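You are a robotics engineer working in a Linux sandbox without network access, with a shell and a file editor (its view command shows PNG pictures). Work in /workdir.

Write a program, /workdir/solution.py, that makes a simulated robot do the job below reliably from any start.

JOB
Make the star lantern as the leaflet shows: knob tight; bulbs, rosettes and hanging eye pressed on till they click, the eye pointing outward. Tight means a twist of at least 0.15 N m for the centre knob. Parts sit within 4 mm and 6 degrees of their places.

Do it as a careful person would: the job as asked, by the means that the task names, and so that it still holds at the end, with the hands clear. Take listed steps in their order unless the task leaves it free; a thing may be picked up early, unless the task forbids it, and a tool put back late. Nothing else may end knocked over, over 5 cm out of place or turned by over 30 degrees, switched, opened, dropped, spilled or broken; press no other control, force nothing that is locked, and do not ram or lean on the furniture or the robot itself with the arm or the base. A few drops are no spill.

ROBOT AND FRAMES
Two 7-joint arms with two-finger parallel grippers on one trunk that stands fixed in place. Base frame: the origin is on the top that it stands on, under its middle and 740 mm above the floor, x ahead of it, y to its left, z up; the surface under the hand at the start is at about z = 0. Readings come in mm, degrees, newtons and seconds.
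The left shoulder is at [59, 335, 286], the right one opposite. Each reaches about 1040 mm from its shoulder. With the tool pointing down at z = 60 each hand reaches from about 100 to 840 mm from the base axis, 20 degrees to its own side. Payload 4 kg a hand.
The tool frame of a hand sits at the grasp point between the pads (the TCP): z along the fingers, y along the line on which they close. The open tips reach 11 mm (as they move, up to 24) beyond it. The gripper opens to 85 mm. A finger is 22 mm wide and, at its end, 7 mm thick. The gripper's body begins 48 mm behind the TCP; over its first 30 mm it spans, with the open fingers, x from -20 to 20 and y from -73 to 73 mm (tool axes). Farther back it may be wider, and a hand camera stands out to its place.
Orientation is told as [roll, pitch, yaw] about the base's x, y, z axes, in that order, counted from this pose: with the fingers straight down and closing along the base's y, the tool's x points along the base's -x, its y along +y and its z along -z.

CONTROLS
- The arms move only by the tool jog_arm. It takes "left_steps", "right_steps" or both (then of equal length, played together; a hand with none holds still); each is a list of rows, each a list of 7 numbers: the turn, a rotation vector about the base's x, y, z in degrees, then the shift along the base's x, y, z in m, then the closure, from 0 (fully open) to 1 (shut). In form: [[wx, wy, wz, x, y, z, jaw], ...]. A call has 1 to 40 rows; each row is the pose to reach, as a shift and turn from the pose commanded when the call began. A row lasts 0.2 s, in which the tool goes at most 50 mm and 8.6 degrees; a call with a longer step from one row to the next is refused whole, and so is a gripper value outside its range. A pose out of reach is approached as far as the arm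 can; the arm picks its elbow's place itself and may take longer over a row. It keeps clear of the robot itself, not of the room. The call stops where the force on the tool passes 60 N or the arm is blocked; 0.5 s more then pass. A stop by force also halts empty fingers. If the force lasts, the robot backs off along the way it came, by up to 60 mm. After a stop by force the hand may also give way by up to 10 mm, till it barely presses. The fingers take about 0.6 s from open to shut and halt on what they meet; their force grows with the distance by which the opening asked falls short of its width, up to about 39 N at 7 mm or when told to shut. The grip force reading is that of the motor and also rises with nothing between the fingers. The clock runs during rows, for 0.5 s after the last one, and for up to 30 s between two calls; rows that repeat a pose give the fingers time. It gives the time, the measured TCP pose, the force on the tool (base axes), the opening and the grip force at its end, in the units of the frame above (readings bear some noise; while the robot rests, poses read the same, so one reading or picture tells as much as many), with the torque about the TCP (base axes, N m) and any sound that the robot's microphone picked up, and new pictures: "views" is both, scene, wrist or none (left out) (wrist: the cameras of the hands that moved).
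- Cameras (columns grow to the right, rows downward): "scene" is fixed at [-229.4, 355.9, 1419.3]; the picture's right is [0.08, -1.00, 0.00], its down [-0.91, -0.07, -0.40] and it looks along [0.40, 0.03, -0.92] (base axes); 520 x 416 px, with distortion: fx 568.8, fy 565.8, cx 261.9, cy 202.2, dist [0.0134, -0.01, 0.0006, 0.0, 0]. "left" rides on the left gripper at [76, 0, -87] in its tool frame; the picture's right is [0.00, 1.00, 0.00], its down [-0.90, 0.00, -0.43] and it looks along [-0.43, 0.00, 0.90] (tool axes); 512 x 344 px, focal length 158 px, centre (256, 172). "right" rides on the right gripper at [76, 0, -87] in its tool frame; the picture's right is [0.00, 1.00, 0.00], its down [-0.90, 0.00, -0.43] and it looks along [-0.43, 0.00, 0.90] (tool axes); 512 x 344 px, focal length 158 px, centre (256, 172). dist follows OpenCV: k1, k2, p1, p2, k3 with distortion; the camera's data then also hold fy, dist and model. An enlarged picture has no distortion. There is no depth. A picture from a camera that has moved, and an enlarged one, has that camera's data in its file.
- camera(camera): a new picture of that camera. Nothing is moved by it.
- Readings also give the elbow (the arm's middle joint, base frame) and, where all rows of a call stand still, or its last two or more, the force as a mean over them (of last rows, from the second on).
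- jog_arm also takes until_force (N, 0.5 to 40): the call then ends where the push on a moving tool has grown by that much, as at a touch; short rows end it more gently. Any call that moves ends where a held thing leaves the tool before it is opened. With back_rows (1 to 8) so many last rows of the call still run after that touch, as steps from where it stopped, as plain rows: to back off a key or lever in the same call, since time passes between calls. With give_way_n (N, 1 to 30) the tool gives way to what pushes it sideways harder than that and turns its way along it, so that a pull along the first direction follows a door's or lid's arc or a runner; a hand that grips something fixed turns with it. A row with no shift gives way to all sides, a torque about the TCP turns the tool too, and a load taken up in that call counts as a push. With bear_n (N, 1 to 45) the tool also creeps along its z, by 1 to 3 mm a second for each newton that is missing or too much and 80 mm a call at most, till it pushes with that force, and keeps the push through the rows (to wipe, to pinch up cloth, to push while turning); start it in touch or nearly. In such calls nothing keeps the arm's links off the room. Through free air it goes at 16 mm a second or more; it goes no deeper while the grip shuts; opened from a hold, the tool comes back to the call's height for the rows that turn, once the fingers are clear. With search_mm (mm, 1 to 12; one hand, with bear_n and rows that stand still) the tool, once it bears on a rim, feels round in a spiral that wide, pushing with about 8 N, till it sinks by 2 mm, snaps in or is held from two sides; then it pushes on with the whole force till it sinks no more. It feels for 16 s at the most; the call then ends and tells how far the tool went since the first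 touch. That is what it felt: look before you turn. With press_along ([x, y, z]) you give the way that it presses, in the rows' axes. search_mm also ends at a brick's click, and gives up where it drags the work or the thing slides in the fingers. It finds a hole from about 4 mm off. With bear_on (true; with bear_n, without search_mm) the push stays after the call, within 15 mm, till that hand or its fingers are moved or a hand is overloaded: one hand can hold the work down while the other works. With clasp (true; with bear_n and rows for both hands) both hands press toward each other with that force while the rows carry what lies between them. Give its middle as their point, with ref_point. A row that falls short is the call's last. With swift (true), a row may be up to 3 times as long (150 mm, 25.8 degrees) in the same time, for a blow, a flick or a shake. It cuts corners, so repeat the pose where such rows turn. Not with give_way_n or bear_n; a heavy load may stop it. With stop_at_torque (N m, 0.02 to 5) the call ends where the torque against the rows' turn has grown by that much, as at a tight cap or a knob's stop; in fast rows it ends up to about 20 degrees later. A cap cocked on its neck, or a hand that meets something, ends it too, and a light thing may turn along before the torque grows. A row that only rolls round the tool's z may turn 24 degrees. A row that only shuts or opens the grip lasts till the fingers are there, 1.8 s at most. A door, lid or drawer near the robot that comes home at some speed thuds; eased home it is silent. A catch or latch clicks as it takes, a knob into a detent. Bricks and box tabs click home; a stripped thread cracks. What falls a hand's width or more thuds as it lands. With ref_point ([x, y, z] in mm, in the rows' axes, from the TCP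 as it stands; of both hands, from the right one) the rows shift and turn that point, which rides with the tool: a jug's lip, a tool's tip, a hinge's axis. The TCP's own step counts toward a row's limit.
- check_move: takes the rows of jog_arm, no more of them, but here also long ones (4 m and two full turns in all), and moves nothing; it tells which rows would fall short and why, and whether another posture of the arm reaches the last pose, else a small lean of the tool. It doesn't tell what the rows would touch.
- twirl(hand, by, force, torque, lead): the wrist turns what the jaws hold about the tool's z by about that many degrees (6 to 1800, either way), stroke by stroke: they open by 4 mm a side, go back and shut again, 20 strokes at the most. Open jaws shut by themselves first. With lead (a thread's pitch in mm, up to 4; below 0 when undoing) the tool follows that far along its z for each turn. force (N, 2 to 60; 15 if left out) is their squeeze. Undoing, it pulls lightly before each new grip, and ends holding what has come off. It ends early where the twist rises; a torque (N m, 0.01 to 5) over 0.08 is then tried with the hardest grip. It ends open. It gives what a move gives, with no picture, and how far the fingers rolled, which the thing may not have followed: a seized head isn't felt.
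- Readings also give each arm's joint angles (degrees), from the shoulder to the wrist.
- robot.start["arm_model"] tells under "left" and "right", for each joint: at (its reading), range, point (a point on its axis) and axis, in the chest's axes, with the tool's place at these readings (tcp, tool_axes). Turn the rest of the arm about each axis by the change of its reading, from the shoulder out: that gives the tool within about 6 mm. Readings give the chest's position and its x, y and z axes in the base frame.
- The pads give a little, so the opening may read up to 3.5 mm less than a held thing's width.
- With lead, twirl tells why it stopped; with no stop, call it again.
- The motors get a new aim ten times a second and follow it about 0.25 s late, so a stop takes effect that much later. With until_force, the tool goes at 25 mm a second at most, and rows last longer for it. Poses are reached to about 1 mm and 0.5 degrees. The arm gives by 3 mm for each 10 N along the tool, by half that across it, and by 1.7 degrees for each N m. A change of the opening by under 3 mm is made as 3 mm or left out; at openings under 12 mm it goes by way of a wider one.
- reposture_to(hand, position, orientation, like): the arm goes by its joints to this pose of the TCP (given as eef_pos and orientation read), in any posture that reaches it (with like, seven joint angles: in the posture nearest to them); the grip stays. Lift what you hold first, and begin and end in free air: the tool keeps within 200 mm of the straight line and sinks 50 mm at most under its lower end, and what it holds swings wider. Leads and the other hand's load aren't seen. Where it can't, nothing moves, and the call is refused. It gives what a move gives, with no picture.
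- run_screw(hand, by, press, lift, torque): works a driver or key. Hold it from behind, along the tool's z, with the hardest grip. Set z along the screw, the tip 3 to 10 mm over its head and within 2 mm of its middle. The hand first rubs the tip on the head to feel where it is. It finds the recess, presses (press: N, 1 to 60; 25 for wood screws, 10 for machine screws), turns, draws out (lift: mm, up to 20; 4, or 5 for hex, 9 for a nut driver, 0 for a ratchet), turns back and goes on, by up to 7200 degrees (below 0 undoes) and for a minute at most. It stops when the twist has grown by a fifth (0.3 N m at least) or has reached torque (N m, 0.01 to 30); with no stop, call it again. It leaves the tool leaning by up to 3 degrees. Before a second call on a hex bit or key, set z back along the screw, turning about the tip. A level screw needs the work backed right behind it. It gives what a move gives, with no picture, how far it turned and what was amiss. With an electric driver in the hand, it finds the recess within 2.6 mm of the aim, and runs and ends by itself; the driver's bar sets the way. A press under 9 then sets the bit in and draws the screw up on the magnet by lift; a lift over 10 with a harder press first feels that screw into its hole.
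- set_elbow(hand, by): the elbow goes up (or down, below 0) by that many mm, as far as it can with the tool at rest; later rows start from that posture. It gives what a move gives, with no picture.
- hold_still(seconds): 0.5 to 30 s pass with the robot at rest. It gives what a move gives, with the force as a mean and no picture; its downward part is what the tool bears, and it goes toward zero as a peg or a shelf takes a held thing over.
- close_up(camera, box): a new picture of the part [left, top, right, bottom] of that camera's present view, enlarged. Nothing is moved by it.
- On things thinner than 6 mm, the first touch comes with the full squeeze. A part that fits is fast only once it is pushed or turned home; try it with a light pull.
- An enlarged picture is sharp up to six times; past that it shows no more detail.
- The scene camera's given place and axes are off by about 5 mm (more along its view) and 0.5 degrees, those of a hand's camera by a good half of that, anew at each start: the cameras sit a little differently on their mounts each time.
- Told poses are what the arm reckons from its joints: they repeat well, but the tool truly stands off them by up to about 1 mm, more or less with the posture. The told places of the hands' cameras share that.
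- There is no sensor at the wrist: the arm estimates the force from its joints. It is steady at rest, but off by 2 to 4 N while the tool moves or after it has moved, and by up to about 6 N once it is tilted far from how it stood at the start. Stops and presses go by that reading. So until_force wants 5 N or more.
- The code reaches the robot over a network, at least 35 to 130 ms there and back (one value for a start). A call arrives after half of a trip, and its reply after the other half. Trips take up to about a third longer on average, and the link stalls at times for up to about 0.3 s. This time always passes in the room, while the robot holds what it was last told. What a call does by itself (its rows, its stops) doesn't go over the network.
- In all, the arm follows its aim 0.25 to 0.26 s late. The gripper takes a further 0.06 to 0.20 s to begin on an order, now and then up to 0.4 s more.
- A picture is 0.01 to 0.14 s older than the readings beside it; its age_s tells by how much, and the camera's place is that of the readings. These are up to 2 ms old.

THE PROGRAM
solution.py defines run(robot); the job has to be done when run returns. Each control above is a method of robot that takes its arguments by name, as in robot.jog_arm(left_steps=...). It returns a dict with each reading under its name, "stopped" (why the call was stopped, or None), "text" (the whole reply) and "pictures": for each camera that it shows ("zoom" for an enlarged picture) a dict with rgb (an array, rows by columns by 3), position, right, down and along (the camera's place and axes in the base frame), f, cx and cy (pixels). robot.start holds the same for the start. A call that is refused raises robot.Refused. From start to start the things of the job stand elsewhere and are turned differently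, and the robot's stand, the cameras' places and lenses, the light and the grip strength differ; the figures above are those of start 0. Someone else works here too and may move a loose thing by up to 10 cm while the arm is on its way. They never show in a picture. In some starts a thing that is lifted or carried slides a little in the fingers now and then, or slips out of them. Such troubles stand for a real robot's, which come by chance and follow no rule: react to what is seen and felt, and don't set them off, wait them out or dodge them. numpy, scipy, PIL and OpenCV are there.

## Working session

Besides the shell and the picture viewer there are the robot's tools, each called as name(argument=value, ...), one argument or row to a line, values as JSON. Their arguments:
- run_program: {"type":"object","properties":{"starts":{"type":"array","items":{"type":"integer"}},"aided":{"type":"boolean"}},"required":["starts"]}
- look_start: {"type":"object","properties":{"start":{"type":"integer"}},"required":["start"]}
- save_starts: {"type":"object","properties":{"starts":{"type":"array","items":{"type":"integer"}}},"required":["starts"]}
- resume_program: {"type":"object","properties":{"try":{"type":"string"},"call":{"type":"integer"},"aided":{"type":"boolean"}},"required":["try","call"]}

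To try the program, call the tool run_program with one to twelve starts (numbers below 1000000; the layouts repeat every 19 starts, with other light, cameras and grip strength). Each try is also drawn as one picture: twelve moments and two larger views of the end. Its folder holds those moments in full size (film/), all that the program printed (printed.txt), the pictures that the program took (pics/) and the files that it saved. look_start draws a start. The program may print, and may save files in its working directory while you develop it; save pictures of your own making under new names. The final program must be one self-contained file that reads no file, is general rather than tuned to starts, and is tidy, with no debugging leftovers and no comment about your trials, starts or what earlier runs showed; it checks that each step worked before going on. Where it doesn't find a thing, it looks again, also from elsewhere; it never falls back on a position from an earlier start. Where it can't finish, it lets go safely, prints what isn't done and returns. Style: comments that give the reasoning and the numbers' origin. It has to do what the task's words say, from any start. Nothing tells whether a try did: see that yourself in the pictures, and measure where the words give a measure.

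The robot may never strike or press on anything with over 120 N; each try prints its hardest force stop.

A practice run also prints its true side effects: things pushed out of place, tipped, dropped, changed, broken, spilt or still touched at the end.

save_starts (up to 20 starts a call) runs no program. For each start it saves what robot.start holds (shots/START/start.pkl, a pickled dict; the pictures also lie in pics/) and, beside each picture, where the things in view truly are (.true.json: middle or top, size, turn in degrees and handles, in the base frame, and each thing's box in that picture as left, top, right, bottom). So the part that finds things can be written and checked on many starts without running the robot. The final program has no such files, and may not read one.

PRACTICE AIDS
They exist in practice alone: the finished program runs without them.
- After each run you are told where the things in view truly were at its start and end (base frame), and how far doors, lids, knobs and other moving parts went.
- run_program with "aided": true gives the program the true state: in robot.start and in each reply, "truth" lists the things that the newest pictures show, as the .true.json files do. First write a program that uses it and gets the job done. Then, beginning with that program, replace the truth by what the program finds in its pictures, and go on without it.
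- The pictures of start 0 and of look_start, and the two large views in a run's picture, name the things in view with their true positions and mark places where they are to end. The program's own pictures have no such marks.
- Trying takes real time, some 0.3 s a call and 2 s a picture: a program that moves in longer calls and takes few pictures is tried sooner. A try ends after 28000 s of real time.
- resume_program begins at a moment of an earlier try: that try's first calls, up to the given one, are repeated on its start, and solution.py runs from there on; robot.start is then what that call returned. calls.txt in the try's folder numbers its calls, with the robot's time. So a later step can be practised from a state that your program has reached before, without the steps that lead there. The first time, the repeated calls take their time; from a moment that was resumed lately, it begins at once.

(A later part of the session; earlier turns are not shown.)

run_program(
  starts=[158,159,160,161,162,163,164,165,166,167],
  aided=true,
)

```text
start 158: the program ran to its end; ended at 1012 s after 680 calls; force stops 0; side effects: none; picture: runs/029_start158/film.png
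truly, at the start (base frame, mm): yellow star point middle [187.0, 157.0, 11.0], turned 101.0 degrees; red star point middle [458.0, 152.0, 11.0], turned -82.0 degrees; green star point middle [519.0, 327.0, 11.0], turned 31.0 degrees; green star point middle [333.0, 178.0, 11.0], turned -92.0 degrees; red star point middle [203.0, 325.0, 11.0], turned 159.0 degrees; centre flower middle [478.0, -313.0, 7.0], turned -60.0 degrees; fairy bulb middle [371.0, -329.0, 9.0], turned 97.0 degrees; fairy bulb middle [343.0, -413.0, 9.0], turned 157.0 degrees; fairy bulb middle [121.0, -211.0, 9.0], turned 89.0 degrees; fairy bulb middle [580.0, -453.0, 9.0], turned 31.0 degrees; fairy bulb middle [234.0, -435.0, 9.0], turned 91.0 degrees; white rosette middle [155.0, -300.0, 11.0], turned -140.0 degrees; white rosette middle [612.0, -374.0, 11.0], turned -20.0 degrees; white rosette middle [664.0, -452.0, 11.0], turned -98.0 degrees; white rosette middle [414.0, -441.0, 11.0], turned -139.0 degrees; centre knob middle [433.0, -525.0, 10.0], turned 151.0 degrees
truly, at the end (base frame, mm): yellow star point middle [420.0, -96.0, 18.0], turned 0.0 degrees; red star point middle [364.0, -173.0, 18.0], turned -72.0 degrees; green star point middle [274.0, -142.0, 18.0], turned -145.0 degrees; green star point middle [275.0, -48.0, 18.0], turned 144.0 degrees; red star point middle [366.0, -19.0, 18.0], turned 71.0 degrees; centre flower middle [340.0, -96.0, 23.0], turned 53.0 degrees; fairy bulb middle [359.0, -39.0, 26.0], turned 55.0 degrees; fairy bulb middle [290.0, -130.0, 26.0], turned 76.0 degrees; fairy bulb middle [400.0, -97.0, 26.0], turned -134.0 degrees; fairy bulb middle [292.0, -60.0, 26.0], turned 145.0 degrees; fairy bulb middle [357.0, -153.0, 26.0], turned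 134.0 degrees; white rosette middle [155.0, -300.0, 11.0], turned -140.0 degrees; white rosette middle [612.0, -374.0, 11.0], turned -20.0 degrees; white rosette middle [143.0, -538.0, 11.0], turned 146.0 degrees; white rosette middle [664.0, -452.0, 11.0], turned -98.0 degrees; white rosette middle [414.0, -441.0, 11.0], turned -139.0 degrees

start 159: the program ran to its end; ended at 975 s after 675 calls; force stops 0; side effects: none; picture: runs/029_start159/film.png
truly, at the start (base frame, mm): yellow star point middle [181.0, 244.0, 11.0], turned -107.0 degrees; red star point middle [547.0, 241.0, 11.0], turned 6.0 degrees; green star point middle [607.0, 375.0, 11.0], turned -82.0 degrees; green star point middle [386.0, 206.0, 11.0], turned -80.0 degrees; red star point middle [406.0, 352.0, 11.0], turned -80.0 degrees; centre flower middle [551.0, -245.0, 7.0], turned -94.0 degrees; fairy bulb middle [197.0, -417.0, 9.0], turned 77.0 degrees; fairy bulb middle [694.0, -279.0, 9.0], turned -110.0 degrees; fairy bulb middle [174.0, -37.0, 9.0], turned -14.0 degrees; fairy bulb middle [432.0, -353.0, 9.0], turned -103.0 degrees; fairy bulb middle [380.0, -413.0, 9.0], turned 74.0 degrees; white rosette middle [149.0, -282.0, 11.0], turned 179.0 degrees; white rosette middle [571.0, -363.0, 11.0], turned -32.0 degrees; white rosette middle [444.0, -479.0, 11.0], turned -124.0 degrees; white rosette middle [434.0, -253.0, 11.0], turned 137.0 degrees; white rosette middle [482.0, -412.0, 11.0], turned 20.0 degrees
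truly, at the end (base frame, mm): yellow star point middle [477.0, -37.0, 18.0], turned 1.0 degrees; red star point middle [422.0, -114.0, 18.0], turned -70.0 degrees; green star point middle [331.0, -86.0, 18.0], turned -143.0 degrees; green star point middle [330.0, 9.0, 18.0], turned 144.0 degrees; red star point middle [420.0, 39.0, 18.0], turned 73.0 degrees; centre flower middle [395.0, -38.0, 23.0], turned 18.0 degrees; fairy bulb middle [347.0, -73.0, 26.0], turned 67.0 degrees; fairy bulb middle [414.0, 20.0, 26.0], turned -20.0 degrees; fairy bulb middle [456.0, -37.0, 26.0], turned -61.0 degrees; fairy bulb middle [415.0, -95.0, 26.0], turned -33.0 degrees; fairy bulb middle [347.0, -3.0, 26.0], turned 5.0 degrees; white rosette middle [149.0, -282.0, 11.0], turned 179.0 degrees; white rosette middle [571.0, -363.0, 11.0], turned -32.0 degrees; white rosette middle [444.0, -479.0, 11.0], turned -124.0 degrees; white rosette middle [434.0, -253.0, 11.0], turned 137.0 degrees; white rosette middle [482.0, -412.0, 11.0], turned 20.0 degrees

start 160: the program ran to its end; ended at 996 s after 692 calls; force stops 0; side effects: none; picture: runs/029_start160/film.png
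truly, at the start (base frame, mm): yellow star point middle [158.0, 523.0, 11.0], turned 176.0 degrees; red star point middle [510.0, 504.0, 11.0], turned -83.0 degrees; green star point middle [560.0, 662.0, 11.0], turned 17.0 degrees; green star point middle [405.0, 509.0, 11.0], turned -85.0 degrees; red star point middle [291.0, 652.0, 11.0], turned 89.0 degrees; centre flower middle [509.0, 17.0, 7.0], turned 104.0 degrees; fairy bulb middle [247.0, 78.0, 9.0], turned -141.0 degrees; fairy bulb middle [401.0, 43.0, 9.0], turned 96.0 degrees; fairy bulb middle [173.0, -171.0, 9.0], turned 164.0 degrees; fairy bulb middle [582.0, -95.0, 9.0], turned -179.0 degrees; fairy bulb middle [243.0, -13.0, 9.0], turned -156.0 degrees; white rosette middle [142.0, 0.0, 11.0], turned -155.0 degrees; white rosette middle [258.0, -101.0, 11.0], turned -79.0 degrees; white rosette middle [515.0, -79.0, 11.0], turned 160.0 degrees; white rosette middle [630.0, -15.0, 11.0], turned -180.0 degrees; white rosette middle [585.0, -135.0, 11.0], turned -23.0 degrees
truly, at the end (base frame, mm): yellow star point middle [471.0, 263.0, 18.0], turned -3.0 degrees; red star point middle [414.0, 189.0, 18.0], turned -72.0 degrees; green star point middle [324.0, 220.0, 18.0], turned -145.0 degrees; green star point middle [326.0, 314.0, 18.0], turned 143.0 degrees; red star point middle [418.0, 341.0, 18.0], turned 69.0 degrees; centre flower middle [390.0, 266.0, 23.0], turned 124.0 degrees; fairy bulb middle [341.0, 231.0, 26.0], turned -24.0 degrees; fairy bulb middle [408.0, 208.0, 26.0], turned -74.0 degrees; fairy bulb middle [342.0, 302.0, 26.0], turned -50.0 degrees; fairy bulb middle [450.0, 264.0, 26.0], turned -59.0 degrees; fairy bulb middle [410.0, 322.0, 26.0], turned 71.0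 degrees; white rosette middle [258.0, -101.0, 11.0], turned -79.0 degrees; white rosette middle [515.0, -79.0, 11.0], turned 160.0 degrees; white rosette middle [630.0, -15.0, 11.0], turned -180.0 degrees; white rosette middle [585.0, -135.0, 11.0], turned -23.0 degrees; centre knob middle [390.0, 265.0, 46.0], turned -113.0 degrees

start 161: the program ran to its end; ended at 964 s after 644 calls; force stops 0; side effects: none; picture: runs/029_start161/film.png
truly, at the start (base frame, mm): yellow star point middle [275.0, 198.0, 11.0], turned 165.0 degrees; red star point middle [598.0, 228.0, 11.0], turned -2.0 degrees; green star point middle [562.0, 360.0, 11.0], turned -42.0 degrees; green star point middle [407.0, 200.0, 11.0], turned -85.0 degrees; red star point middle [283.0, 392.0, 11.0], turned 7.0 degrees; centre flower middle [696.0, -350.0, 7.0], turned -70.0 degrees; fairy bulb middle [450.0, -347.0, 9.0], turned -2.0 degrees; fairy bulb middle [191.0, -371.0, 9.0], turned -23.0 degrees; fairy bulb middle [218.0, -428.0, 9.0], turned -135.0 degrees; fairy bulb middle [279.0, -462.0, 9.0], turned 47.0 degrees; fairy bulb middle [180.0, -165.0, 9.0], turned -101.0 degrees; white rosette middle [443.0, -274.0, 11.0], turned -158.0 degrees; white rosette middle [526.0, -463.0, 11.0], turned -124.0 degrees; white rosette middle [541.0, -332.0, 11.0], turned 173.0 degrees; white rosette middle [388.0, -420.0, 11.0], turned -7.0 degrees; white rosette middle [457.0, -415.0, 11.0], turned 118.0 degrees
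truly, at the end (base frame, mm): yellow star point middle [476.0, -37.0, 18.0], turned 0.0 degrees; red star point middle [420.0, 38.0, 18.0], turned 73.0 degrees; green star point middle [330.0, 9.0, 18.0], turned 145.0 degrees; green star point middle [330.0, -85.0, 18.0], turned -144.0 degrees; red star point middle [420.0, -115.0, 18.0], turned -71.0 degrees; centre flower middle [395.0, -38.0, 23.0], turned 54.0 degrees; fairy bulb middle [414.0, 19.0, 26.0], turned 162.0 degrees; fairy bulb middle [414.0, -95.0, 26.0], turned 167.0 degrees; fairy bulb middle [347.0, -3.0, 26.0], turned -112.0 degrees; fairy bulb middle [347.0, -73.0, 26.0], turned 54.0 degrees; fairy bulb middle [455.0, -38.0, 26.0], turned 151.0 degrees; white rosette middle [443.0, -274.0, 11.0], turned -158.0 degrees; white rosette middle [526.0, -463.0, 11.0], turned -124.0 degrees; white rosette middle [541.0, -332.0, 11.0], turned 173.0 degrees; white rosette middle [388.0, -420.0, 11.0], turned -7.0 degrees; white rosette middle [457.0, -415.0, 11.0], turned 118.0 degrees

start 162: the program ran to its end; ended at 1021 s after 674 calls; force stops 0; side effects: none; picture: runs/029_start162/film.png
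truly, at the start (base frame, mm): red star point middle [497.0, 248.0, 11.0], turned -91.0 degrees; green star point middle [477.0, 400.0, 11.0], turned -177.0 degrees; green star point middle [383.0, 204.0, 11.0], turned -97.0 degrees; red star point middle [217.0, 326.0, 11.0], turned 7.0 degrees; centre flower middle [533.0, -256.0, 7.0], turned 92.0 degrees; fairy bulb middle [615.0, -418.0, 9.0], turned 121.0 degrees; fairy bulb middle [129.0, -405.0, 9.0], turned -91.0 degrees; fairy bulb middle [649.0, -332.0, 9.0], turned -110.0 degrees; fairy bulb middle [205.0, -195.0, 9.0], turned 88.0 degrees; fairy bulb middle [237.0, -258.0, 9.0], turned -111.0 degrees; white rosette middle [412.0, -296.0, 11.0], turned -103.0 degrees; white rosette middle [440.0, -233.0, 11.0], turned 83.0 degrees; white rosette middle [146.0, -242.0, 11.0], turned -69.0 degrees; white rosette middle [508.0, -410.0, 11.0], turned 2.0 degrees; white rosette middle [571.0, -341.0, 11.0], turned 95.0 degrees; centre knob middle [509.0, -354.0, 10.0], turned -47.0 degrees
truly, at the end (base frame, mm): yellow star point middle [473.0, -41.0, 18.0], turned -1.0 degrees; red star point middle [418.0, 37.0, 18.0], turned 71.0 degrees; green star point middle [327.0, 8.0, 18.0], turned 144.0 degrees; green star point middle [326.0, -86.0, 18.0], turned -145.0 degrees; red star point middle [416.0, -116.0, 18.0], turned -73.0 degrees; centre flower middle [392.0, -39.0, 23.0], turned -163.0 degrees; fairy bulb middle [452.0, -40.0, 26.0], turned 29.0 degrees; fairy bulb middle [410.0, -97.0, 26.0], turned -86.0 degrees; fairy bulb middle [344.0, -4.0, 26.0], turned 47.0 degrees; fairy bulb middle [411.0, 17.0, 26.0], turned 118.0 degrees; fairy bulb middle [343.0, -75.0, 26.0], turned -144.0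 degrees; white rosette middle [412.0, -296.0, 11.0], turned -103.0 degrees; white rosette middle [440.0, -233.0, 11.0], turned 83.0 degrees; white rosette middle [146.0, -242.0, 11.0], turned -69.0 degrees; white rosette middle [508.0, -410.0, 11.0], turned 2.0 degrees; white rosette middle [571.0, -341.0, 11.0], turned 95.0 degrees

start 163: the program ran to its end; ended at 1035 s after 709 calls; force stops 0; side effects: none; picture: runs/029_start163/film.png
truly, at the start (base frame, mm): yellow star point middle [257.0, 231.0, 11.0], turned 14.0 degrees; red star point middle [519.0, 199.0, 11.0], turned -86.0 degrees; green star point middle [466.0, 361.0, 11.0], turned -84.0 degrees; green star point middle [393.0, 197.0, 11.0], turned -92.0 degrees; red star point middle [250.0, 351.0, 11.0], turned -165.0 degrees; centre flower middle [568.0, -250.0, 7.0], turned -91.0 degrees; fairy bulb middle [205.0, -212.0, 9.0], turned 55.0 degrees; fairy bulb middle [648.0, -484.0, 9.0], turned -21.0 degrees; fairy bulb middle [462.0, -324.0, 9.0], turned -120.0 degrees; fairy bulb middle [605.0, -320.0, 9.0], turned -1.0 degrees; fairy bulb middle [220.0, -290.0, 9.0], turned 105.0 degrees; white rosette middle [254.0, -443.0, 11.0], turned -93.0 degrees; white rosette middle [678.0, -245.0, 11.0], turned -36.0 degrees; white rosette middle [614.0, -388.0, 11.0], turned 109.0 degrees; white rosette middle [392.0, -300.0, 11.0], turned 175.0 degrees; white rosette middle [462.0, -260.0, 11.0], turned -93.0 degrees
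truly, at the end (base frame, mm): yellow star point middle [474.0, -41.0, 18.0], turned 0.0 degrees; red star point middle [419.0, -117.0, 18.0], turned -72.0 degrees; green star point middle [329.0, -89.0, 18.0], turned -144.0 degrees; green star point middle [329.0, 7.0, 18.0], turned 144.0 degrees; red star point middle [419.0, 36.0, 18.0], turned 72.0 degrees; centre flower middle [395.0, -41.0, 23.0], turned 18.0 degrees; fairy bulb middle [345.0, -6.0, 26.0], turned -109.0 degrees; fairy bulb middle [346.0, -76.0, 26.0], turned 160.0 degrees; fairy bulb middle [413.0, -98.0, 26.0], turned 130.0 degrees; fairy bulb middle [454.0, -41.0, 26.0], turned 108.0 degrees; fairy bulb middle [412.0, 16.0, 26.0], turned 116.0 degrees; white rosette middle [678.0, -245.0, 11.0], turned -36.0 degrees; white rosette middle [392.0, -300.0, 11.0], turned 175.0 degrees; white rosette middle [462.0, -260.0, 11.0], turned -93.0 degrees; centre knob middle [394.0, -41.0, 46.0], turned -26.0 degrees; hanging eye middle [480.0, -430.0, 8.0], turned 22.0 degrees

start 164: the program ran to its end; ended at 943 s after 636 calls; force stops 0; side effects: none; picture: runs/029_start164/film.png
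truly, at the start (base frame, mm): yellow star point middle [218.0, 212.0, 11.0], turned 155.0 degrees; red star point middle [635.0, 271.0, 11.0], turned -35.0 degrees; green star point middle [501.0, 366.0, 11.0], turned -84.0 degrees; green star point middle [401.0, 206.0, 11.0], turned -98.0 degrees; red star point middle [367.0, 352.0, 11.0], turned -102.0 degrees; centre flower middle [606.0, -348.0, 7.0], turned 97.0 degrees; fairy bulb middle [410.0, -324.0, 9.0], turned -58.0 degrees; fairy bulb middle [396.0, -375.0, 9.0], turned -41.0 degrees; fairy bulb middle [465.0, -331.0, 9.0], turned -24.0 degrees; fairy bulb middle [592.0, -454.0, 9.0], turned 29.0 degrees; fairy bulb middle [359.0, -245.0, 9.0], turned 65.0 degrees; white rosette middle [223.0, -249.0, 11.0], turned -70.0 degrees; white rosette middle [409.0, -431.0, 11.0], turned 169.0 degrees; white rosette middle [230.0, -408.0, 11.0], turned 156.0 degrees; white rosette middle [555.0, -236.0, 11.0], turned -30.0 degrees; white rosette middle [459.0, -261.0, 11.0], turned 76.0 degrees
truly, at the end (base frame, mm): yellow star point middle [472.0, -45.0, 18.0], turned 0.0 degrees; red star point middle [416.0, -122.0, 18.0], turned -72.0 degrees; green star point middle [327.0, 3.0, 18.0], turned 144.0 degrees; green star point middle [326.0, -91.0, 18.0], turned -146.0 degrees; red star point middle [417.0, 32.0, 18.0], turned 72.0 degrees; centre flower middle [391.0, -45.0, 23.0], turned 162.0 degrees; fairy bulb middle [411.0, 12.0, 26.0], turned 71.0 degrees; fairy bulb middle [410.0, -102.0, 26.0], turned -68.0 degrees; fairy bulb middle [452.0, -46.0, 26.0], turned -120.0 degrees; fairy bulb middle [343.0, -9.0, 26.0], turned 144.0 degrees; fairy bulb middle [343.0, -80.0, 26.0], turned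 82.0 degrees; white rosette middle [223.0, -249.0, 11.0], turned -70.0 degrees; white rosette middle [409.0, -431.0, 11.0], turned 169.0 degrees; white rosette middle [230.0, -408.0, 11.0], turned 156.0 degrees; white rosette middle [555.0, -236.0, 11.0], turned -30.0 degrees; white rosette middle [459.0, -261.0, 11.0], turned 76.0 degrees

start 165: the program ran to its end; ended at 994 s after 673 calls; force stops 0; side effects: none; picture: runs/029_start165/film.png
truly, at the start (base frame, mm): yellow star point middle [242.0, 213.0, 11.0], turned -107.0 degrees; red star point middle [510.0, 217.0, 11.0], turned -79.0 degrees; green star point middle [504.0, 378.0, 11.0], turned -98.0 degrees; green star point middle [379.0, 199.0, 11.0], turned -82.0 degrees; red star point middle [398.0, 356.0, 11.0], turned -84.0 degrees; centre flower middle [592.0, -258.0, 7.0], turned -74.0 degrees; fairy bulb middle [194.0, -215.0, 9.0], turned 100.0 degrees; fairy bulb middle [267.0, -232.0, 9.0], turned 148.0 degrees; fairy bulb middle [260.0, -284.0, 9.0], turned 93.0 degrees; fairy bulb middle [516.0, -260.0, 9.0], turned 107.0 degrees; fairy bulb middle [258.0, -463.0, 9.0], turned 80.0 degrees; white rosette middle [409.0, -408.0, 11.0], turned 63.0 degrees; white rosette middle [557.0, -410.0, 11.0], turned -35.0 degrees; white rosette middle [736.0, -329.0, 11.0], turned 31.0 degrees; white rosette middle [392.0, -254.0, 11.0], turned -164.0 degrees; white rosette middle [395.0, -484.0, 11.0], turned -154.0 degrees
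truly, at the end (base frame, mm): yellow star point middle [476.0, -38.0, 18.0], turned -2.0 degrees; red star point middle [422.0, 40.0, 18.0], turned 69.0 degrees; green star point middle [330.0, -84.0, 18.0], turned -143.0 degrees; green star point middle [330.0, 12.0, 18.0], turned 143.0 degrees; red star point middle [420.0, -113.0, 18.0], turned -72.0 degrees; centre flower middle [395.0, -36.0, 23.0], turned 18.0 degrees; fairy bulb middle [346.0, -71.0, 26.0], turned 92.0 degrees; fairy bulb middle [414.0, 21.0, 26.0], turned 40.0 degrees; fairy bulb middle [413.0, -93.0, 26.0], turned 97.0 degrees; fairy bulb middle [455.0, -37.0, 26.0], turned 124.0 degrees; fairy bulb middle [347.0, -1.0, 26.0], turned 143.0 degrees; white rosette middle [409.0, -408.0, 11.0], turned 63.0 degrees; white rosette middle [557.0, -410.0, 11.0], turned -35.0 degrees; white rosette middle [736.0, -329.0, 11.0], turned 31.0 degrees; white rosette middle [392.0, -254.0, 11.0], turned -164.0 degrees; white rosette middle [395.0, -484.0, 11.0], turned -154.0 degrees

start 166: the program ran to its end; ended at 1034 s after 714 calls; force stops 0; side effects: none; picture: runs/029_start166/film.png
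truly, at the start (base frame, mm): yellow star point middle [161.0, 205.0, 11.0], turned -81.0 degrees; red star point middle [480.0, 185.0, 11.0], turned 99.0 degrees; green star point middle [451.0, 342.0, 11.0], turned -140.0 degrees; green star point middle [295.0, 154.0, 11.0], turned -78.0 degrees; red star point middle [264.0, 300.0, 11.0], turned -93.0 degrees; centre flower middle [510.0, -359.0, 7.0], turned -80.0 degrees; fairy bulb middle [377.0, -475.0, 9.0], turned 74.0 degrees; fairy bulb middle [263.0, -268.0, 9.0], turned -179.0 degrees; fairy bulb middle [201.0, -453.0, 9.0], turned 93.0 degrees; fairy bulb middle [147.0, -296.0, 9.0], turned -69.0 degrees; fairy bulb middle [477.0, -469.0, 9.0], turned 32.0 degrees; white rosette middle [373.0, -296.0, 11.0], turned -11.0 degrees; white rosette middle [359.0, -400.0, 11.0], turned 104.0 degrees; white rosette middle [562.0, -478.0, 11.0], turned -131.0 degrees; white rosette middle [484.0, -528.0, 11.0], turned 123.0 degrees; white rosette middle [653.0, -381.0, 11.0], turned 83.0 degrees
truly, at the end (base frame, mm): yellow star point middle [427.0, -90.0, 18.0], turned 1.0 degrees; red star point middle [370.0, -167.0, 18.0], turned -72.0 degrees; green star point middle [281.0, -138.0, 18.0], turned -143.0 degrees; green star point middle [280.0, -43.0, 18.0], turned 144.0 degrees; red star point middle [371.0, -14.0, 18.0], turned 72.0 degrees; centre flower middle [345.0, -90.0, 23.0], turned -90.0 degrees; fairy bulb middle [364.0, -148.0, 26.0], turned 102.0 degrees; fairy bulb middle [297.0, -126.0, 26.0], turned 52.0 degrees; fairy bulb middle [297.0, -55.0, 26.0], turned 137.0 degrees; fairy bulb middle [364.0, -34.0, 26.0], turned 101.0 degrees; fairy bulb middle [405.0, -91.0, 26.0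], turned 0.0 degrees; white rosette middle [373.0, -296.0, 11.0], turned -11.0 degrees; white rosette middle [359.0, -400.0, 11.0], turned 104.0 degrees; white rosette middle [562.0, -478.0, 11.0], turned -131.0 degrees; white rosette middle [484.0, -528.0, 11.0], turned 123.0 degrees; white rosette middle [653.0, -381.0, 11.0], turned 83.0 degrees

start 167: the program ran to its end; ended at 1184 s after 782 calls; force stops 0; side effects: star bulb0 on the floor; picture: runs/029_start167/film.png
truly, at the start (base frame, mm): yellow star point middle [284.0, 196.0, 11.0], turned -89.0 degrees; red star point middle [536.0, 226.0, 11.0], turned -80.0 degrees; green star point middle [460.0, 344.0, 11.0], turned -90.0 degrees; green star point middle [414.0, 212.0, 11.0], turned -91.0 degrees; red star point middle [304.0, 354.0, 11.0], turned -74.0 degrees; centre flower middle [630.0, -466.0, 7.0], turned -105.0 degrees; fairy bulb middle [147.0, -219.0, 9.0], turned 46.0 degrees; fairy bulb middle [276.0, -231.0, 9.0], turned -71.0 degrees; fairy bulb middle [633.0, -362.0, 9.0], turned -29.0 degrees; fairy bulb middle [201.0, -310.0, 9.0], turned -1.0 degrees; fairy bulb middle [274.0, -353.0, 9.0], turned 129.0 degrees; white rosette middle [196.0, -379.0, 11.0], turned -48.0 degrees; white rosette middle [494.0, -295.0, 11.0], turned 125.0 degrees; white rosette middle [389.0, -372.0, 11.0], turned -28.0 degrees; white rosette middle [696.0, -334.0, 11.0], turned 166.0 degrees; white rosette middle [410.0, -246.0, 11.0], turned -139.0 degrees
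truly, at the end (base frame, mm): yellow star point middle [525.0, -139.0, 29.0], turned 36.0 degrees; red star point middle [524.0, -233.0, 33.0], turned -36.0 degrees; green star point middle [379.0, -184.0, 24.0], turned 179.0 degrees; green star point middle [434.0, -263.0, 31.0], turned -108.0 degrees; red star point middle [436.0, -109.0, 24.0], turned 107.0 degrees; centre flower middle [630.0, -466.0, 7.0], turned -105.0 degrees; fairy bulb middle [382.0, 206.0, 9.0], turned 84.0 degrees; fairy bulb middle [162.0, -85.0, 9.0], turned 19.0 degrees; fairy bulb middle [508.0, -151.0, 36.0], turned 152.0 degrees; fairy bulb middle [274.0, -353.0, 9.0], turned 129.0 degrees; white rosette middle [196.0, -379.0, 11.0], turned -48.0 degrees; white rosette middle [500.0, -291.0, 11.0], turned 110.0 degrees; white rosette middle [389.0, -373.0, 11.0], turned -27.0 degrees; white rosette middle [696.0, -334.0, 11.0], turned 166.0 degrees; white rosette middle [387.0, -337.0, 11.0], turned 135.0 degrees; centre knob middle [573.0, -280.0, 10.0], turned -88.0 degrees
```

```bash
cd /workdir; for s in $(seq 158 166); do echo -n "$s: "; grep -E "^X|CENTRE|straighten|SAY" runs/029_start$s/log.txt | grep -v "straighten\|genexpr" | sed -E 's/X truth.*//; s/  +/ /g' | tr '\n' ';' | cut -c1-170; echo; done; grep -E "^==|SAY|plan|DROP|slide|CENTRE|ANYWAY|END" runs/029_start167/log.txt | sed 's/  */ /g' | cut -c1-140 | head -60
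```

```text
158: X inject 17.4; SAY c619 knob: injected tip; CENTRE 37 right True 37.5;;

159: X inject -17.1; SAY c598 knob: injected tip; CENTRE 37 right True 35.1; CENTRE 37 right True 37.4;;

160:  SAY c477 flower: it slipped in the fingers;X inject -3.1; SAY c537 knob: injected tip; SAY c589 knob: the arm couldn't reach; SAY c636 knob: the arm couldn't reach;;

161:  SAY c320 bulb: it has been moved;X inject 6.2; SAY c582 knob: injected tip; CENTRE 37 right True 36.3;;

162:  SAY c433 bulb: the fingers didn't get hold of it;X inject 4.8; CENTRE 37 right True 37.4;;

163: X inject -9.4; CENTRE 37 right True 37.2; CENTRE 37 right True 37.6;;

164:  SAY c286 bulb: it has been moved;X inject -9.0; CENTRE 37 left True 35.5;;

165:  SAY c213 green point: it has been moved;X inject 4.6; SAY c611 knob: injected tip; CENTRE 37 right True 37.7;;

166:  SAY c343 bulb: it has been moved;X inject -13.1; SAY c647 knob: injected tip; CENTRE 37 right True 38.1;;

== 0 yellow point c110 t177 frame [395. -39.2] -0.1
 plan 0.14 right direct | lean 0 str 0.02 intr 0.00 | lean 0 str 0.10 intr 0.00
== 1 red point c147 t224 frame [393.5 -38.4] -0.0
 plan 0.23 right direct | lean 20 str 0.08 intr 0.00 | lean 20 str 0.01 intr 0.00
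 SAY c165 red point: it slipped in the fingers
== 1 red point c166 t248 frame [393.5 -38.4] -0.0
 p0183 ANYWAY 1.52 [314.6 343.2 10.5] [314.5 344.2 10.6] tilt 1 head -59 low -0.3
 plan 1.56 left direct | lean 35 str 0.01 intr 0.44 | lean 35 str 0.03 intr 0.00
== 2 red point c218 t327 frame [394.1 -39.7] -0.2
 p0233 ANYWAY 1.52 [536.1 226. 10.5] [535.7 225.7 10.2] tilt 1 head -80 low -0.9
 plan 0.06 left direct | lean 0 str 0.04 intr 0.00 | lean 0 str 0.01 intr 0.00
== 3 green point c255 t379 frame [395.3 -38.1] -0.3
 plan 0.08 left direct | lean 0 str 0.06 intr 0.00 | lean 0 str 0.01 intr 0.00
== 4 green point c301 t457 frame [390.7 -21.5] -6.1
 plan 0.13 left direct | lean 0 str 0.05 intr 0.00 | lean 0 str 0.06 intr 0.00
== 5 bulb c328 t485 frame [390.9 -20.2] -5.8
 plan 2.19 left RELAY0 [544.3 117.5] | lean 0 str 0.05 intr 0.00 | lean 0 str 0.00 intr 0.00
 plan 0.80 right direct | lean 55 str 0.08 intr 0.00 | lean 35 str 0.02 intr 0.00
 SAY c378 bulb: it slipped in the fingers
== 5 bulb c379 t560 frame [389. -19.4] -5.7
 p0393 ANYWAY 0.69 [447. -32.9 8.5] [448.1 -26.4 27.7] tilt 80 head 101 low 9.4
 plan 0.46 left RESCUE0 [ 545. -160.] tilt 0 | lean 45 str 0.02 intr 0.00 | lean 35 str 0.07 intr 0.00
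 SAY c415 bulb: it slipped in the fingers
== 5 bulb c416 t619 frame [388.6 -19.3] -5.6
 p0442 ANYWAY 1.40 [ 147.3 -218.1 8.5] [ 147.3 -218.3 8.8] tilt 1 head 148 low 0.4
 plan 2.23 left RELAY0 [544.3 117.5] | lean 0 str 0.08 intr 0.00 | lean 0 str 0.00 intr 0.00
 p0476 ANYWAY 1.47 [541.9 124.7 8.5] [541.7 125. 9. ] tilt 0 head 69 low 0.6
 plan 0.80 right direct | lean 55 str 0.09 intr 0.00 | lean 35 str 0.02 intr 0.00
 SAY c507 bulb: the frame isn't in sight
== 5 bulb c515 t772 frame [388.6 -19.3] -5.6
 p0530 ANYWAY 1.48 [381.1 195.1 8.5] [381. 195. 7.7] tilt 3 head 91 low -0.5
 plan 0.67 right direct | lean 55 str 0.10 intr 0.00 | lean 35 str 0.02 intr 0.00
 SAY c557 bulb: the frame isn't in sight
== 5 bulb c565 t848 frame [388.6 -19.3] -5.6
 p0580 ANYWAY 1.46 [380.8 200.6 8.5] [380.3 200.8 8.6] tilt 1 head 97 low 0.2
 plan 0.67 right direct | lean 55 str 0.10 intr 0.00 | lean 35 str 0.02 intr 0.00
 SAY c609 bulb: the frame isn't in sight
 SAY c613 bulb: it slipped in the fingers
== 5 bulb c614 t921 frame [388.6 -19.3] -5.6
 p0643 ANYWAY 1.46 [ 632.9 -360.4 8.5] [ 633.1 -360. 8. ] tilt 1 head 62 low -0.3
 plan 2.16 right RELAY0 [544.3 117.5] | lean 0 str 0.02 intr 0.00 | lean 0 str 0.05 intr 0.00
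 p0675 ANYWAY 1.50 [534.2 113.2 8.5] [534.3 113.2 8.1] tilt 3 head 62 low -0.1
 plan 0.65 right direct | lean 55 str 0.09 intr 0.00 | lean 35 str 0.02 intr 0.00
 SAY c694 bulb: it slipped in the fingers
== 5 bulb c695 t1045 frame [388.6 -19.3] -5.6
 p0731 ANYWAY 1.45 [ 276.1 -230.6 8.5] [ 275.9 -230.3 9.1] tilt 1 head 148 low 0.7
 plan 2.67 right direct | lean 55 str 0.25 intr 0.57 | lean 35 str 0.02 intr 0.00
 SAY c770 bulb: the frame isn't in sight
 SAY c782 Not done: bulb, bulb, bulb, bulb, bulb, flower, knob, rosette, rosette, rosette, rosette, rosette, eye
END 5 c782 t1184 frame [388.6 -19.3] -5.6 cpu 87 elbow 380.1
```

View /workdir/runs/029_start167/film.png

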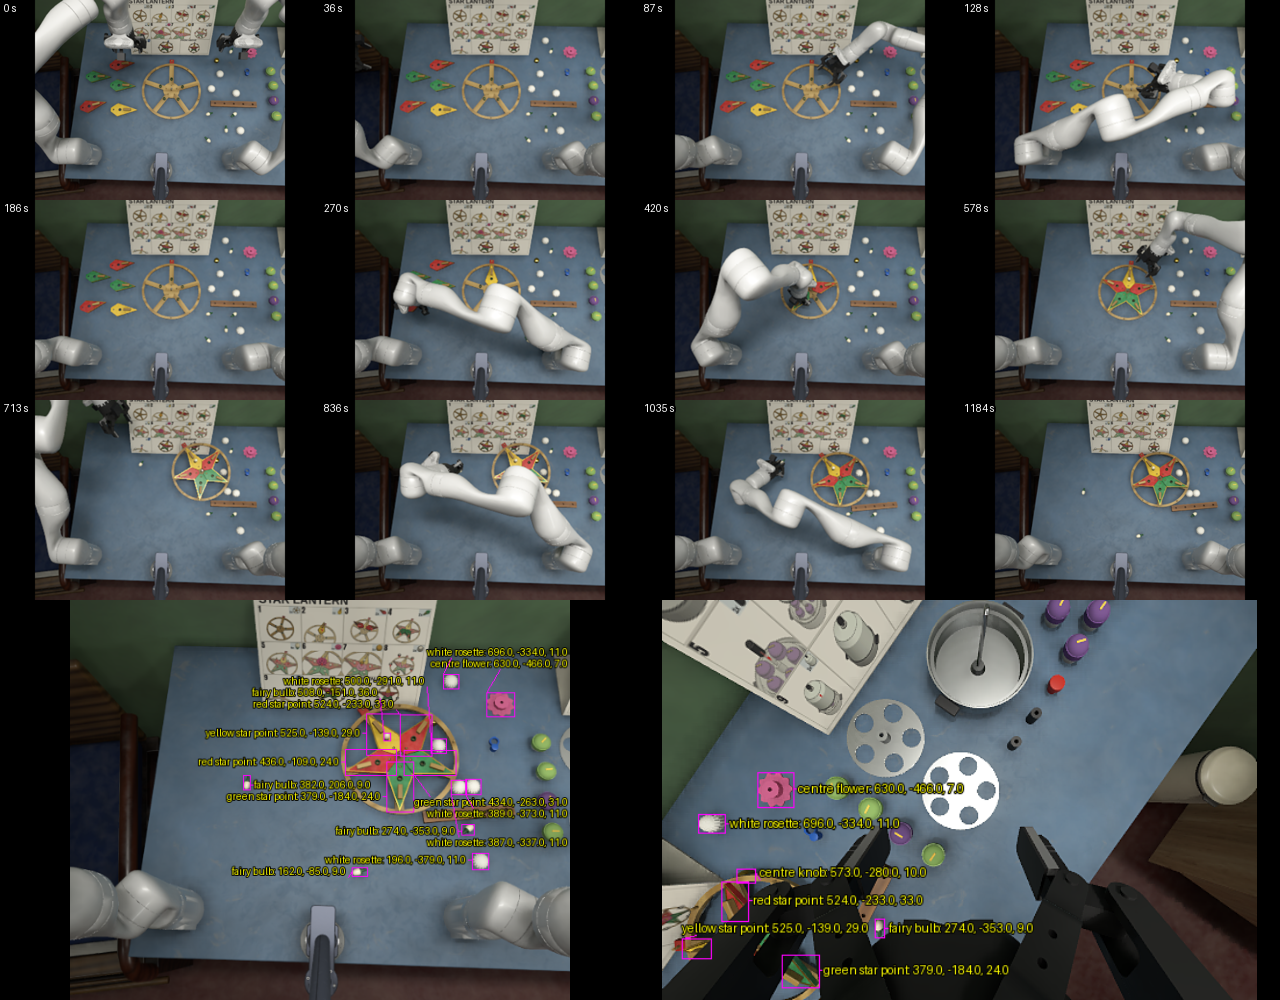

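```bash
cd /workdir && ls runs | tail -15 && W=170 ./seg 029_start167 5 | head -90
```

```text
028_start1007
028_start1008
028_start1009
028_start1010
028_start1011
029_start158
029_start159
029_start160
029_start161
029_start162
029_start163
029_start164
029_start165
029_start166
029_start167
== 5 bulb c328 t485 frame [390.9 -20.2] -5.8
 p0334 locate [ 190.9 -303.7] 0.92 [ 201.6 -309.4]
 p0334 measure_lying 0.97 [-0.3 -0.3 0. -0. 0. -1.3] 
 plan 2.19 left RELAY0 [544.3 117.5] | lean 0 str 0.05 intr 0.00 | lean 0 str 0.00 intr 0.00
 p0338 measure_lying 0.75 [-0.6 0.1 0. 0. 0. -0.4] 
 p0343 measure_load 0.52 [ 0.1 -0.3 -0. -0. -0.3 -0.3] true [ 0.2 -0.5 -0. ]
 c349 t517 jog_a {'until_force': 6} F [-0.5, -0.7, 2.0] Mz 0.14 w 16.8 43.9 row 8 (left hand): touch 
 p0356 fit_frame True 0.97 [-3.9 -1.7 -0.1 0.1 -0. -0.2] 
 p0357 locate [539.9 120. ] 0.92 [543.5 128.4]
 p0357 measure_lying 0.88 [ 1. -0.5 0. -0. -0. -1.4] 
 plan 0.80 right direct | lean 55 str 0.08 intr 0.00 | lean 35 str 0.02 intr 0.00
 p0365 measure_lying 0.99 [-1.9 1.2 0. 0. 0. 1.1] 
 p0370 measure_load 0.96 [ 1.3 -0.4 0.1 -0.1 -1.6 3.4] true [ 2.3 -2.1 0.5]
 p0375 fit_frame True 0.96 [ 2. 2.3 0.2 -0.1 0.1 0.4] true [-1.1 -1. -1.2]
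 p0376 measure_load 0.46 [-0.1 0.2 -0. -0. -0.3 -0. ] true [-1.1 -1. -0.2]
 c378 t559 jog_a {'until_force': 6} [-3.5 -0.9 14.2] F [-0.3, -1.6, 0.6] Mz 0.06 w 0.0 33.0 row 8 (right hand): the held thing left the tool; the commanded pose is now th
 SAY c378 bulb: it slipped in the fingers
== 5 bulb c379 t560 frame [389. -19.4] -5.7
 p0384 fit_frame True 0.97 [-0.5 0.1 -0.4 -0. 0.1 0. ] 
 p0385 locate [453.2 -24.7] 0.45 [447. -32.9]
 p0393 ANYWAY 0.69 [447. -32.9 8.5] [448.1 -26.4 27.7] tilt 80 head 101 low 9.4
 plan 0.46 left RESCUE0 [ 545. -160.] tilt 0 | lean 45 str 0.02 intr 0.00 | lean 35 str 0.07 intr 0.00
 short: left hand would fall short: row 25, 26 (row 25: joint 6, 7 at its end (1 is at the shoulder); short by 1.0 mm and 40.0 degrees; another posture of the arm reaches
 p0407 measure_lying 0.34 [-0.1 -4.1 0. 0. 0. 0.3] 
 p0412 measure_load 0.28 [ 1.3 0.3 0.1 -0. 0. -0. ] true [-0. -0.5 -2.1]
 p0412 measure_load 0.28 [ 1.5 0.3 0.1 -0. -1.8 0. ] 
 SAY c415 bulb: it slipped in the fingers
 c416 t619 jog_a {} F [-2.2, 0.4, 1.3] Mz 0.05 w 0.0 35.0 row 1 (left hand): the held thing left the tool; the commanded pose is now the measured one 
== 5 bulb c416 t619 frame [388.6 -19.3] -5.6
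 p0421 fit_frame False 0.15 [-0. 0. -0.4 -0. 0.1 0. ] 
 p0422 locate [ 540.4 -162.9] -0.08 [ 567.8 -170.4]
 p0426 fit_frame False 0.07 [-0. 0. -0.4 -0. 0.1 0. ] 
 p0427 locate [ 540.4 -162.9] -0.83 [ 550. -142.3]
 p0433 locate [ 140.5 -210.4] 0.91 [ 147.3 -218.1]
 short: left hand would fall short: row 21, 28 (row 21: the arm would meet the other arm; short by 10.0 mm and 315.0 degrees; another posture of the arm reaches the last 
 p0442 ANYWAY 1.40 [ 147.3 -218.1 8.5] [ 147.3 -218.3 8.8] tilt 1 head 148 low 0.4
 plan 2.23 left RELAY0 [544.3 117.5] | lean 0 str 0.08 intr 0.00 | lean 0 str 0.00 intr 0.00
 way c442 z 102 intr 1.14 str 0.08 [ 92. -187. 102.] [ 141. -224. 56.]
 short: left hand would fall short: row 18 (row 18: the arm would meet the other arm; short by 3.0 mm and 311.0 degrees; another posture of the arm reaches the last pose)
 p0448 measure_lying 0.75 [-0.4 -0.2 0. -0. 0. 0.2] 
 p0453 measure_load 0.60 [-0.6 -0.2 -0.1 -0. -0.2 0.3] true [-0.3 -0.2 0.6]
 c458 t686 jog_a {'until_force': 6} F [-1.3, 1.3, 1.9] Mz 0.03 w 16.8 44.3 row 8 (left hand): touch 
 p0465 fit_frame False 0.00 [-0. 0. -0.4 -0. 0.1 0. ] 
 p0466 locate [539.9 120. ] 0.93 [541.9 124.7]
 short: left hand would fall short: row 30 (row 30: joint 7 at its end (1 is at the shoulder); short by 1.0 mm and 17.0 degrees; another posture of the arm reaches the la
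 p0476 ANYWAY 1.47 [541.9 124.7 8.5] [541.7 125. 9. ] tilt 0 head 69 low 0.6
 plan 0.80 right direct | lean 55 str 0.09 intr 0.00 | lean 35 str 0.02 intr 0.00
 p0484 measure_lying 1.00 [-0.9 1. 0. -0. -0. -0.5] 
 p0489 measure_load 0.96 [ 0.8 -0.6 0. -0. -1.3 1.5] true [ 1.4 -1.1 0.4]
 p0494 fit_frame False 0.07 [-0. 0. -0.4 -0. 0.1 0. ] true [-1.2 -2. -0.4]
 way c494 z 219 intr 0.00 str 0.07 [464. -27. 81.] [359. -19. 219.]
 p0499 fit_frame False 0.06 [-0. 0. 0. 0. 0. -0.] true [ 1. -1.7 -0.8]
 way c499 z 219 intr 0.00 str 0.06 [359. -19. 219.] [476. 32. 196.]
 p0503 fit_frame False 0.13 [-0. -0. 0. 0. 0. -0.] true [-0. -2.2 -1.5]
 way c503 z 196 intr 0.00 str 0.02 [477. 32. 196.] [388. 82. 196.]
 p0507 fit_frame False 0.08 [ 0. -0. 0. 0. 0. -0.] true [ 1.3 -1.8 -1.2]
 SAY c507 bulb: the frame isn't in sight
 way c508 z 196 intr 0.00 str 0.08 [388. 83. 196.] [357. 199. 35.]
 short: right hand would fall short: row 30 (row 30: the arm would meet the robot's body; short by 0.0 mm and 9.0 degrees; another posture of the arm reaches the last pos
 c513 t769 jog_a {'until_force': 6} [ 85.7 -218.6 -11.5] F [-0.3, 1.4, 2.3] Mz -0.21 w 16.8 43.6 row 8 (right hand): touch 
== 5 bulb c515 t772 frame [388.6 -19.3] -5.6
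 p0520 fit_frame False 0.00 [-0. 0. -0.4 -0. 0.1 0. ] 
 p0521 locate [379.9 200. ] 0.92 [381.1 195.1]
 short: right hand would fall short: row 30 (row 30: the arm would meet the robot's body; short by 0.0 mm and 25.0 degrees; another posture of the arm reaches the last po
 p0530 ANYWAY 1.48 [381.1 195.1 8.5] [381. 195. 7.7] tilt 3 head 91 low -0.5
 plan 0.67 right direct | lean 55 str 0.10 intr 0.00 | lean 35 str 0.02 intr 0.00
 p0534 measure_lying 0.99 [-0.7 -0. 0. 0. 0. -0. ] 
 p0539 measure_load 0.98 [ 1.1 -1.4 0. 0.1 -0.4 -1.3] true [3.1 0. 0.4]
 p0544 fit_frame False 0.07 [-0. 0. -0.4 -0. 0.1 0. ] true [-2. -2. -0.6]
 way c544 z 219 intr 0.00 str 0.13 [464. -28. 82.] [359. -19. 219.]
 p0549 fit_frame False 0.06 [ 0. -0. 0. 0. 0. -0.] true [ 0.1 -1.8 -1.5]
 way c549 z 219 intr 0.00 str 0.06 [359. -19. 219.] [476. 32. 196.]
 p0553 fit_frame False 0.12 [ 0. -0. 0. 0. 0. -0.] true [-0. -2.7 -0.7]
 way c553 z 196 intr 0.00 str 0.02 [476. 32. 196.] [388. 82. 196.]
 p0557 fit_frame False 0.03 [ 0. 0. 0. 0. 0. -0.] true [ 2.5 -2. -0.7]
 SAY c557 bulb: the frame isn't in sight
 way c558 z 196 intr 0.00 str 0.08 [388. 82. 196.] [357. 199. 35.]
 short: right hand would fall short: row 32 (row 32: the arm would meet the robot's body; short by 0.0 mm and 10.0 degrees; another posture of the arm reaches the last po
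 c563 t846 jog_a {'until_force': 6} [ 85.7 -218.4 -11.3] F [0.2, 0.7, 2.1] Mz -0.15 w 16.4 43.5 row 8 (right hand): touch 
== 5 bulb c565 t848 frame [388.6 -19.3] -5.6
 p0570 fit_frame False 0.00 [-0. 0. -0.4 -0. 0.1 0. ] 
 p0571 locate [379.9 200. ] 0.93 [380.8 200.6]
 short: right hand would fall short: row 26, 27, 28, 29, 30, 31 (row 26: joint 4, 6 at its end (1 is at the shoulder); short by 6.0 mm and 294.0 degrees; another posture 
 p0580 ANYWAY 1.46 [380.8 200.6 8.5] [380.3 200.8 8.6] tilt 1 head 97 low 0.2
 plan 0.67 right direct | lean 55 str 0.10 intr 0.00 | lean 35 str 0.02 intr 0.00
 short: right hand would fall short: row 30, 31 (row 30: the arm would meet the other arm; short by 0.0 mm and 86.0 degrees; another posture of the arm reaches the last p
 p0586 measure_lying 1.00 [-0.3 -0.2 0. 0. 0. -0.2] 
 p0591 measure_load 0.98 [ 0.4 -1.2 -0.1 0.1 0. -0.8] true [2.4 0.4 0.1]
 p0596 fit_frame False 0.08 [-0. 0. -0.4 -0. 0.1 0. ] true [-1. -2.1 -1.3]
 way c596 z 219 intr 0.00 str 0.16 [465. -28. 81.] [359. -19. 219.]
```

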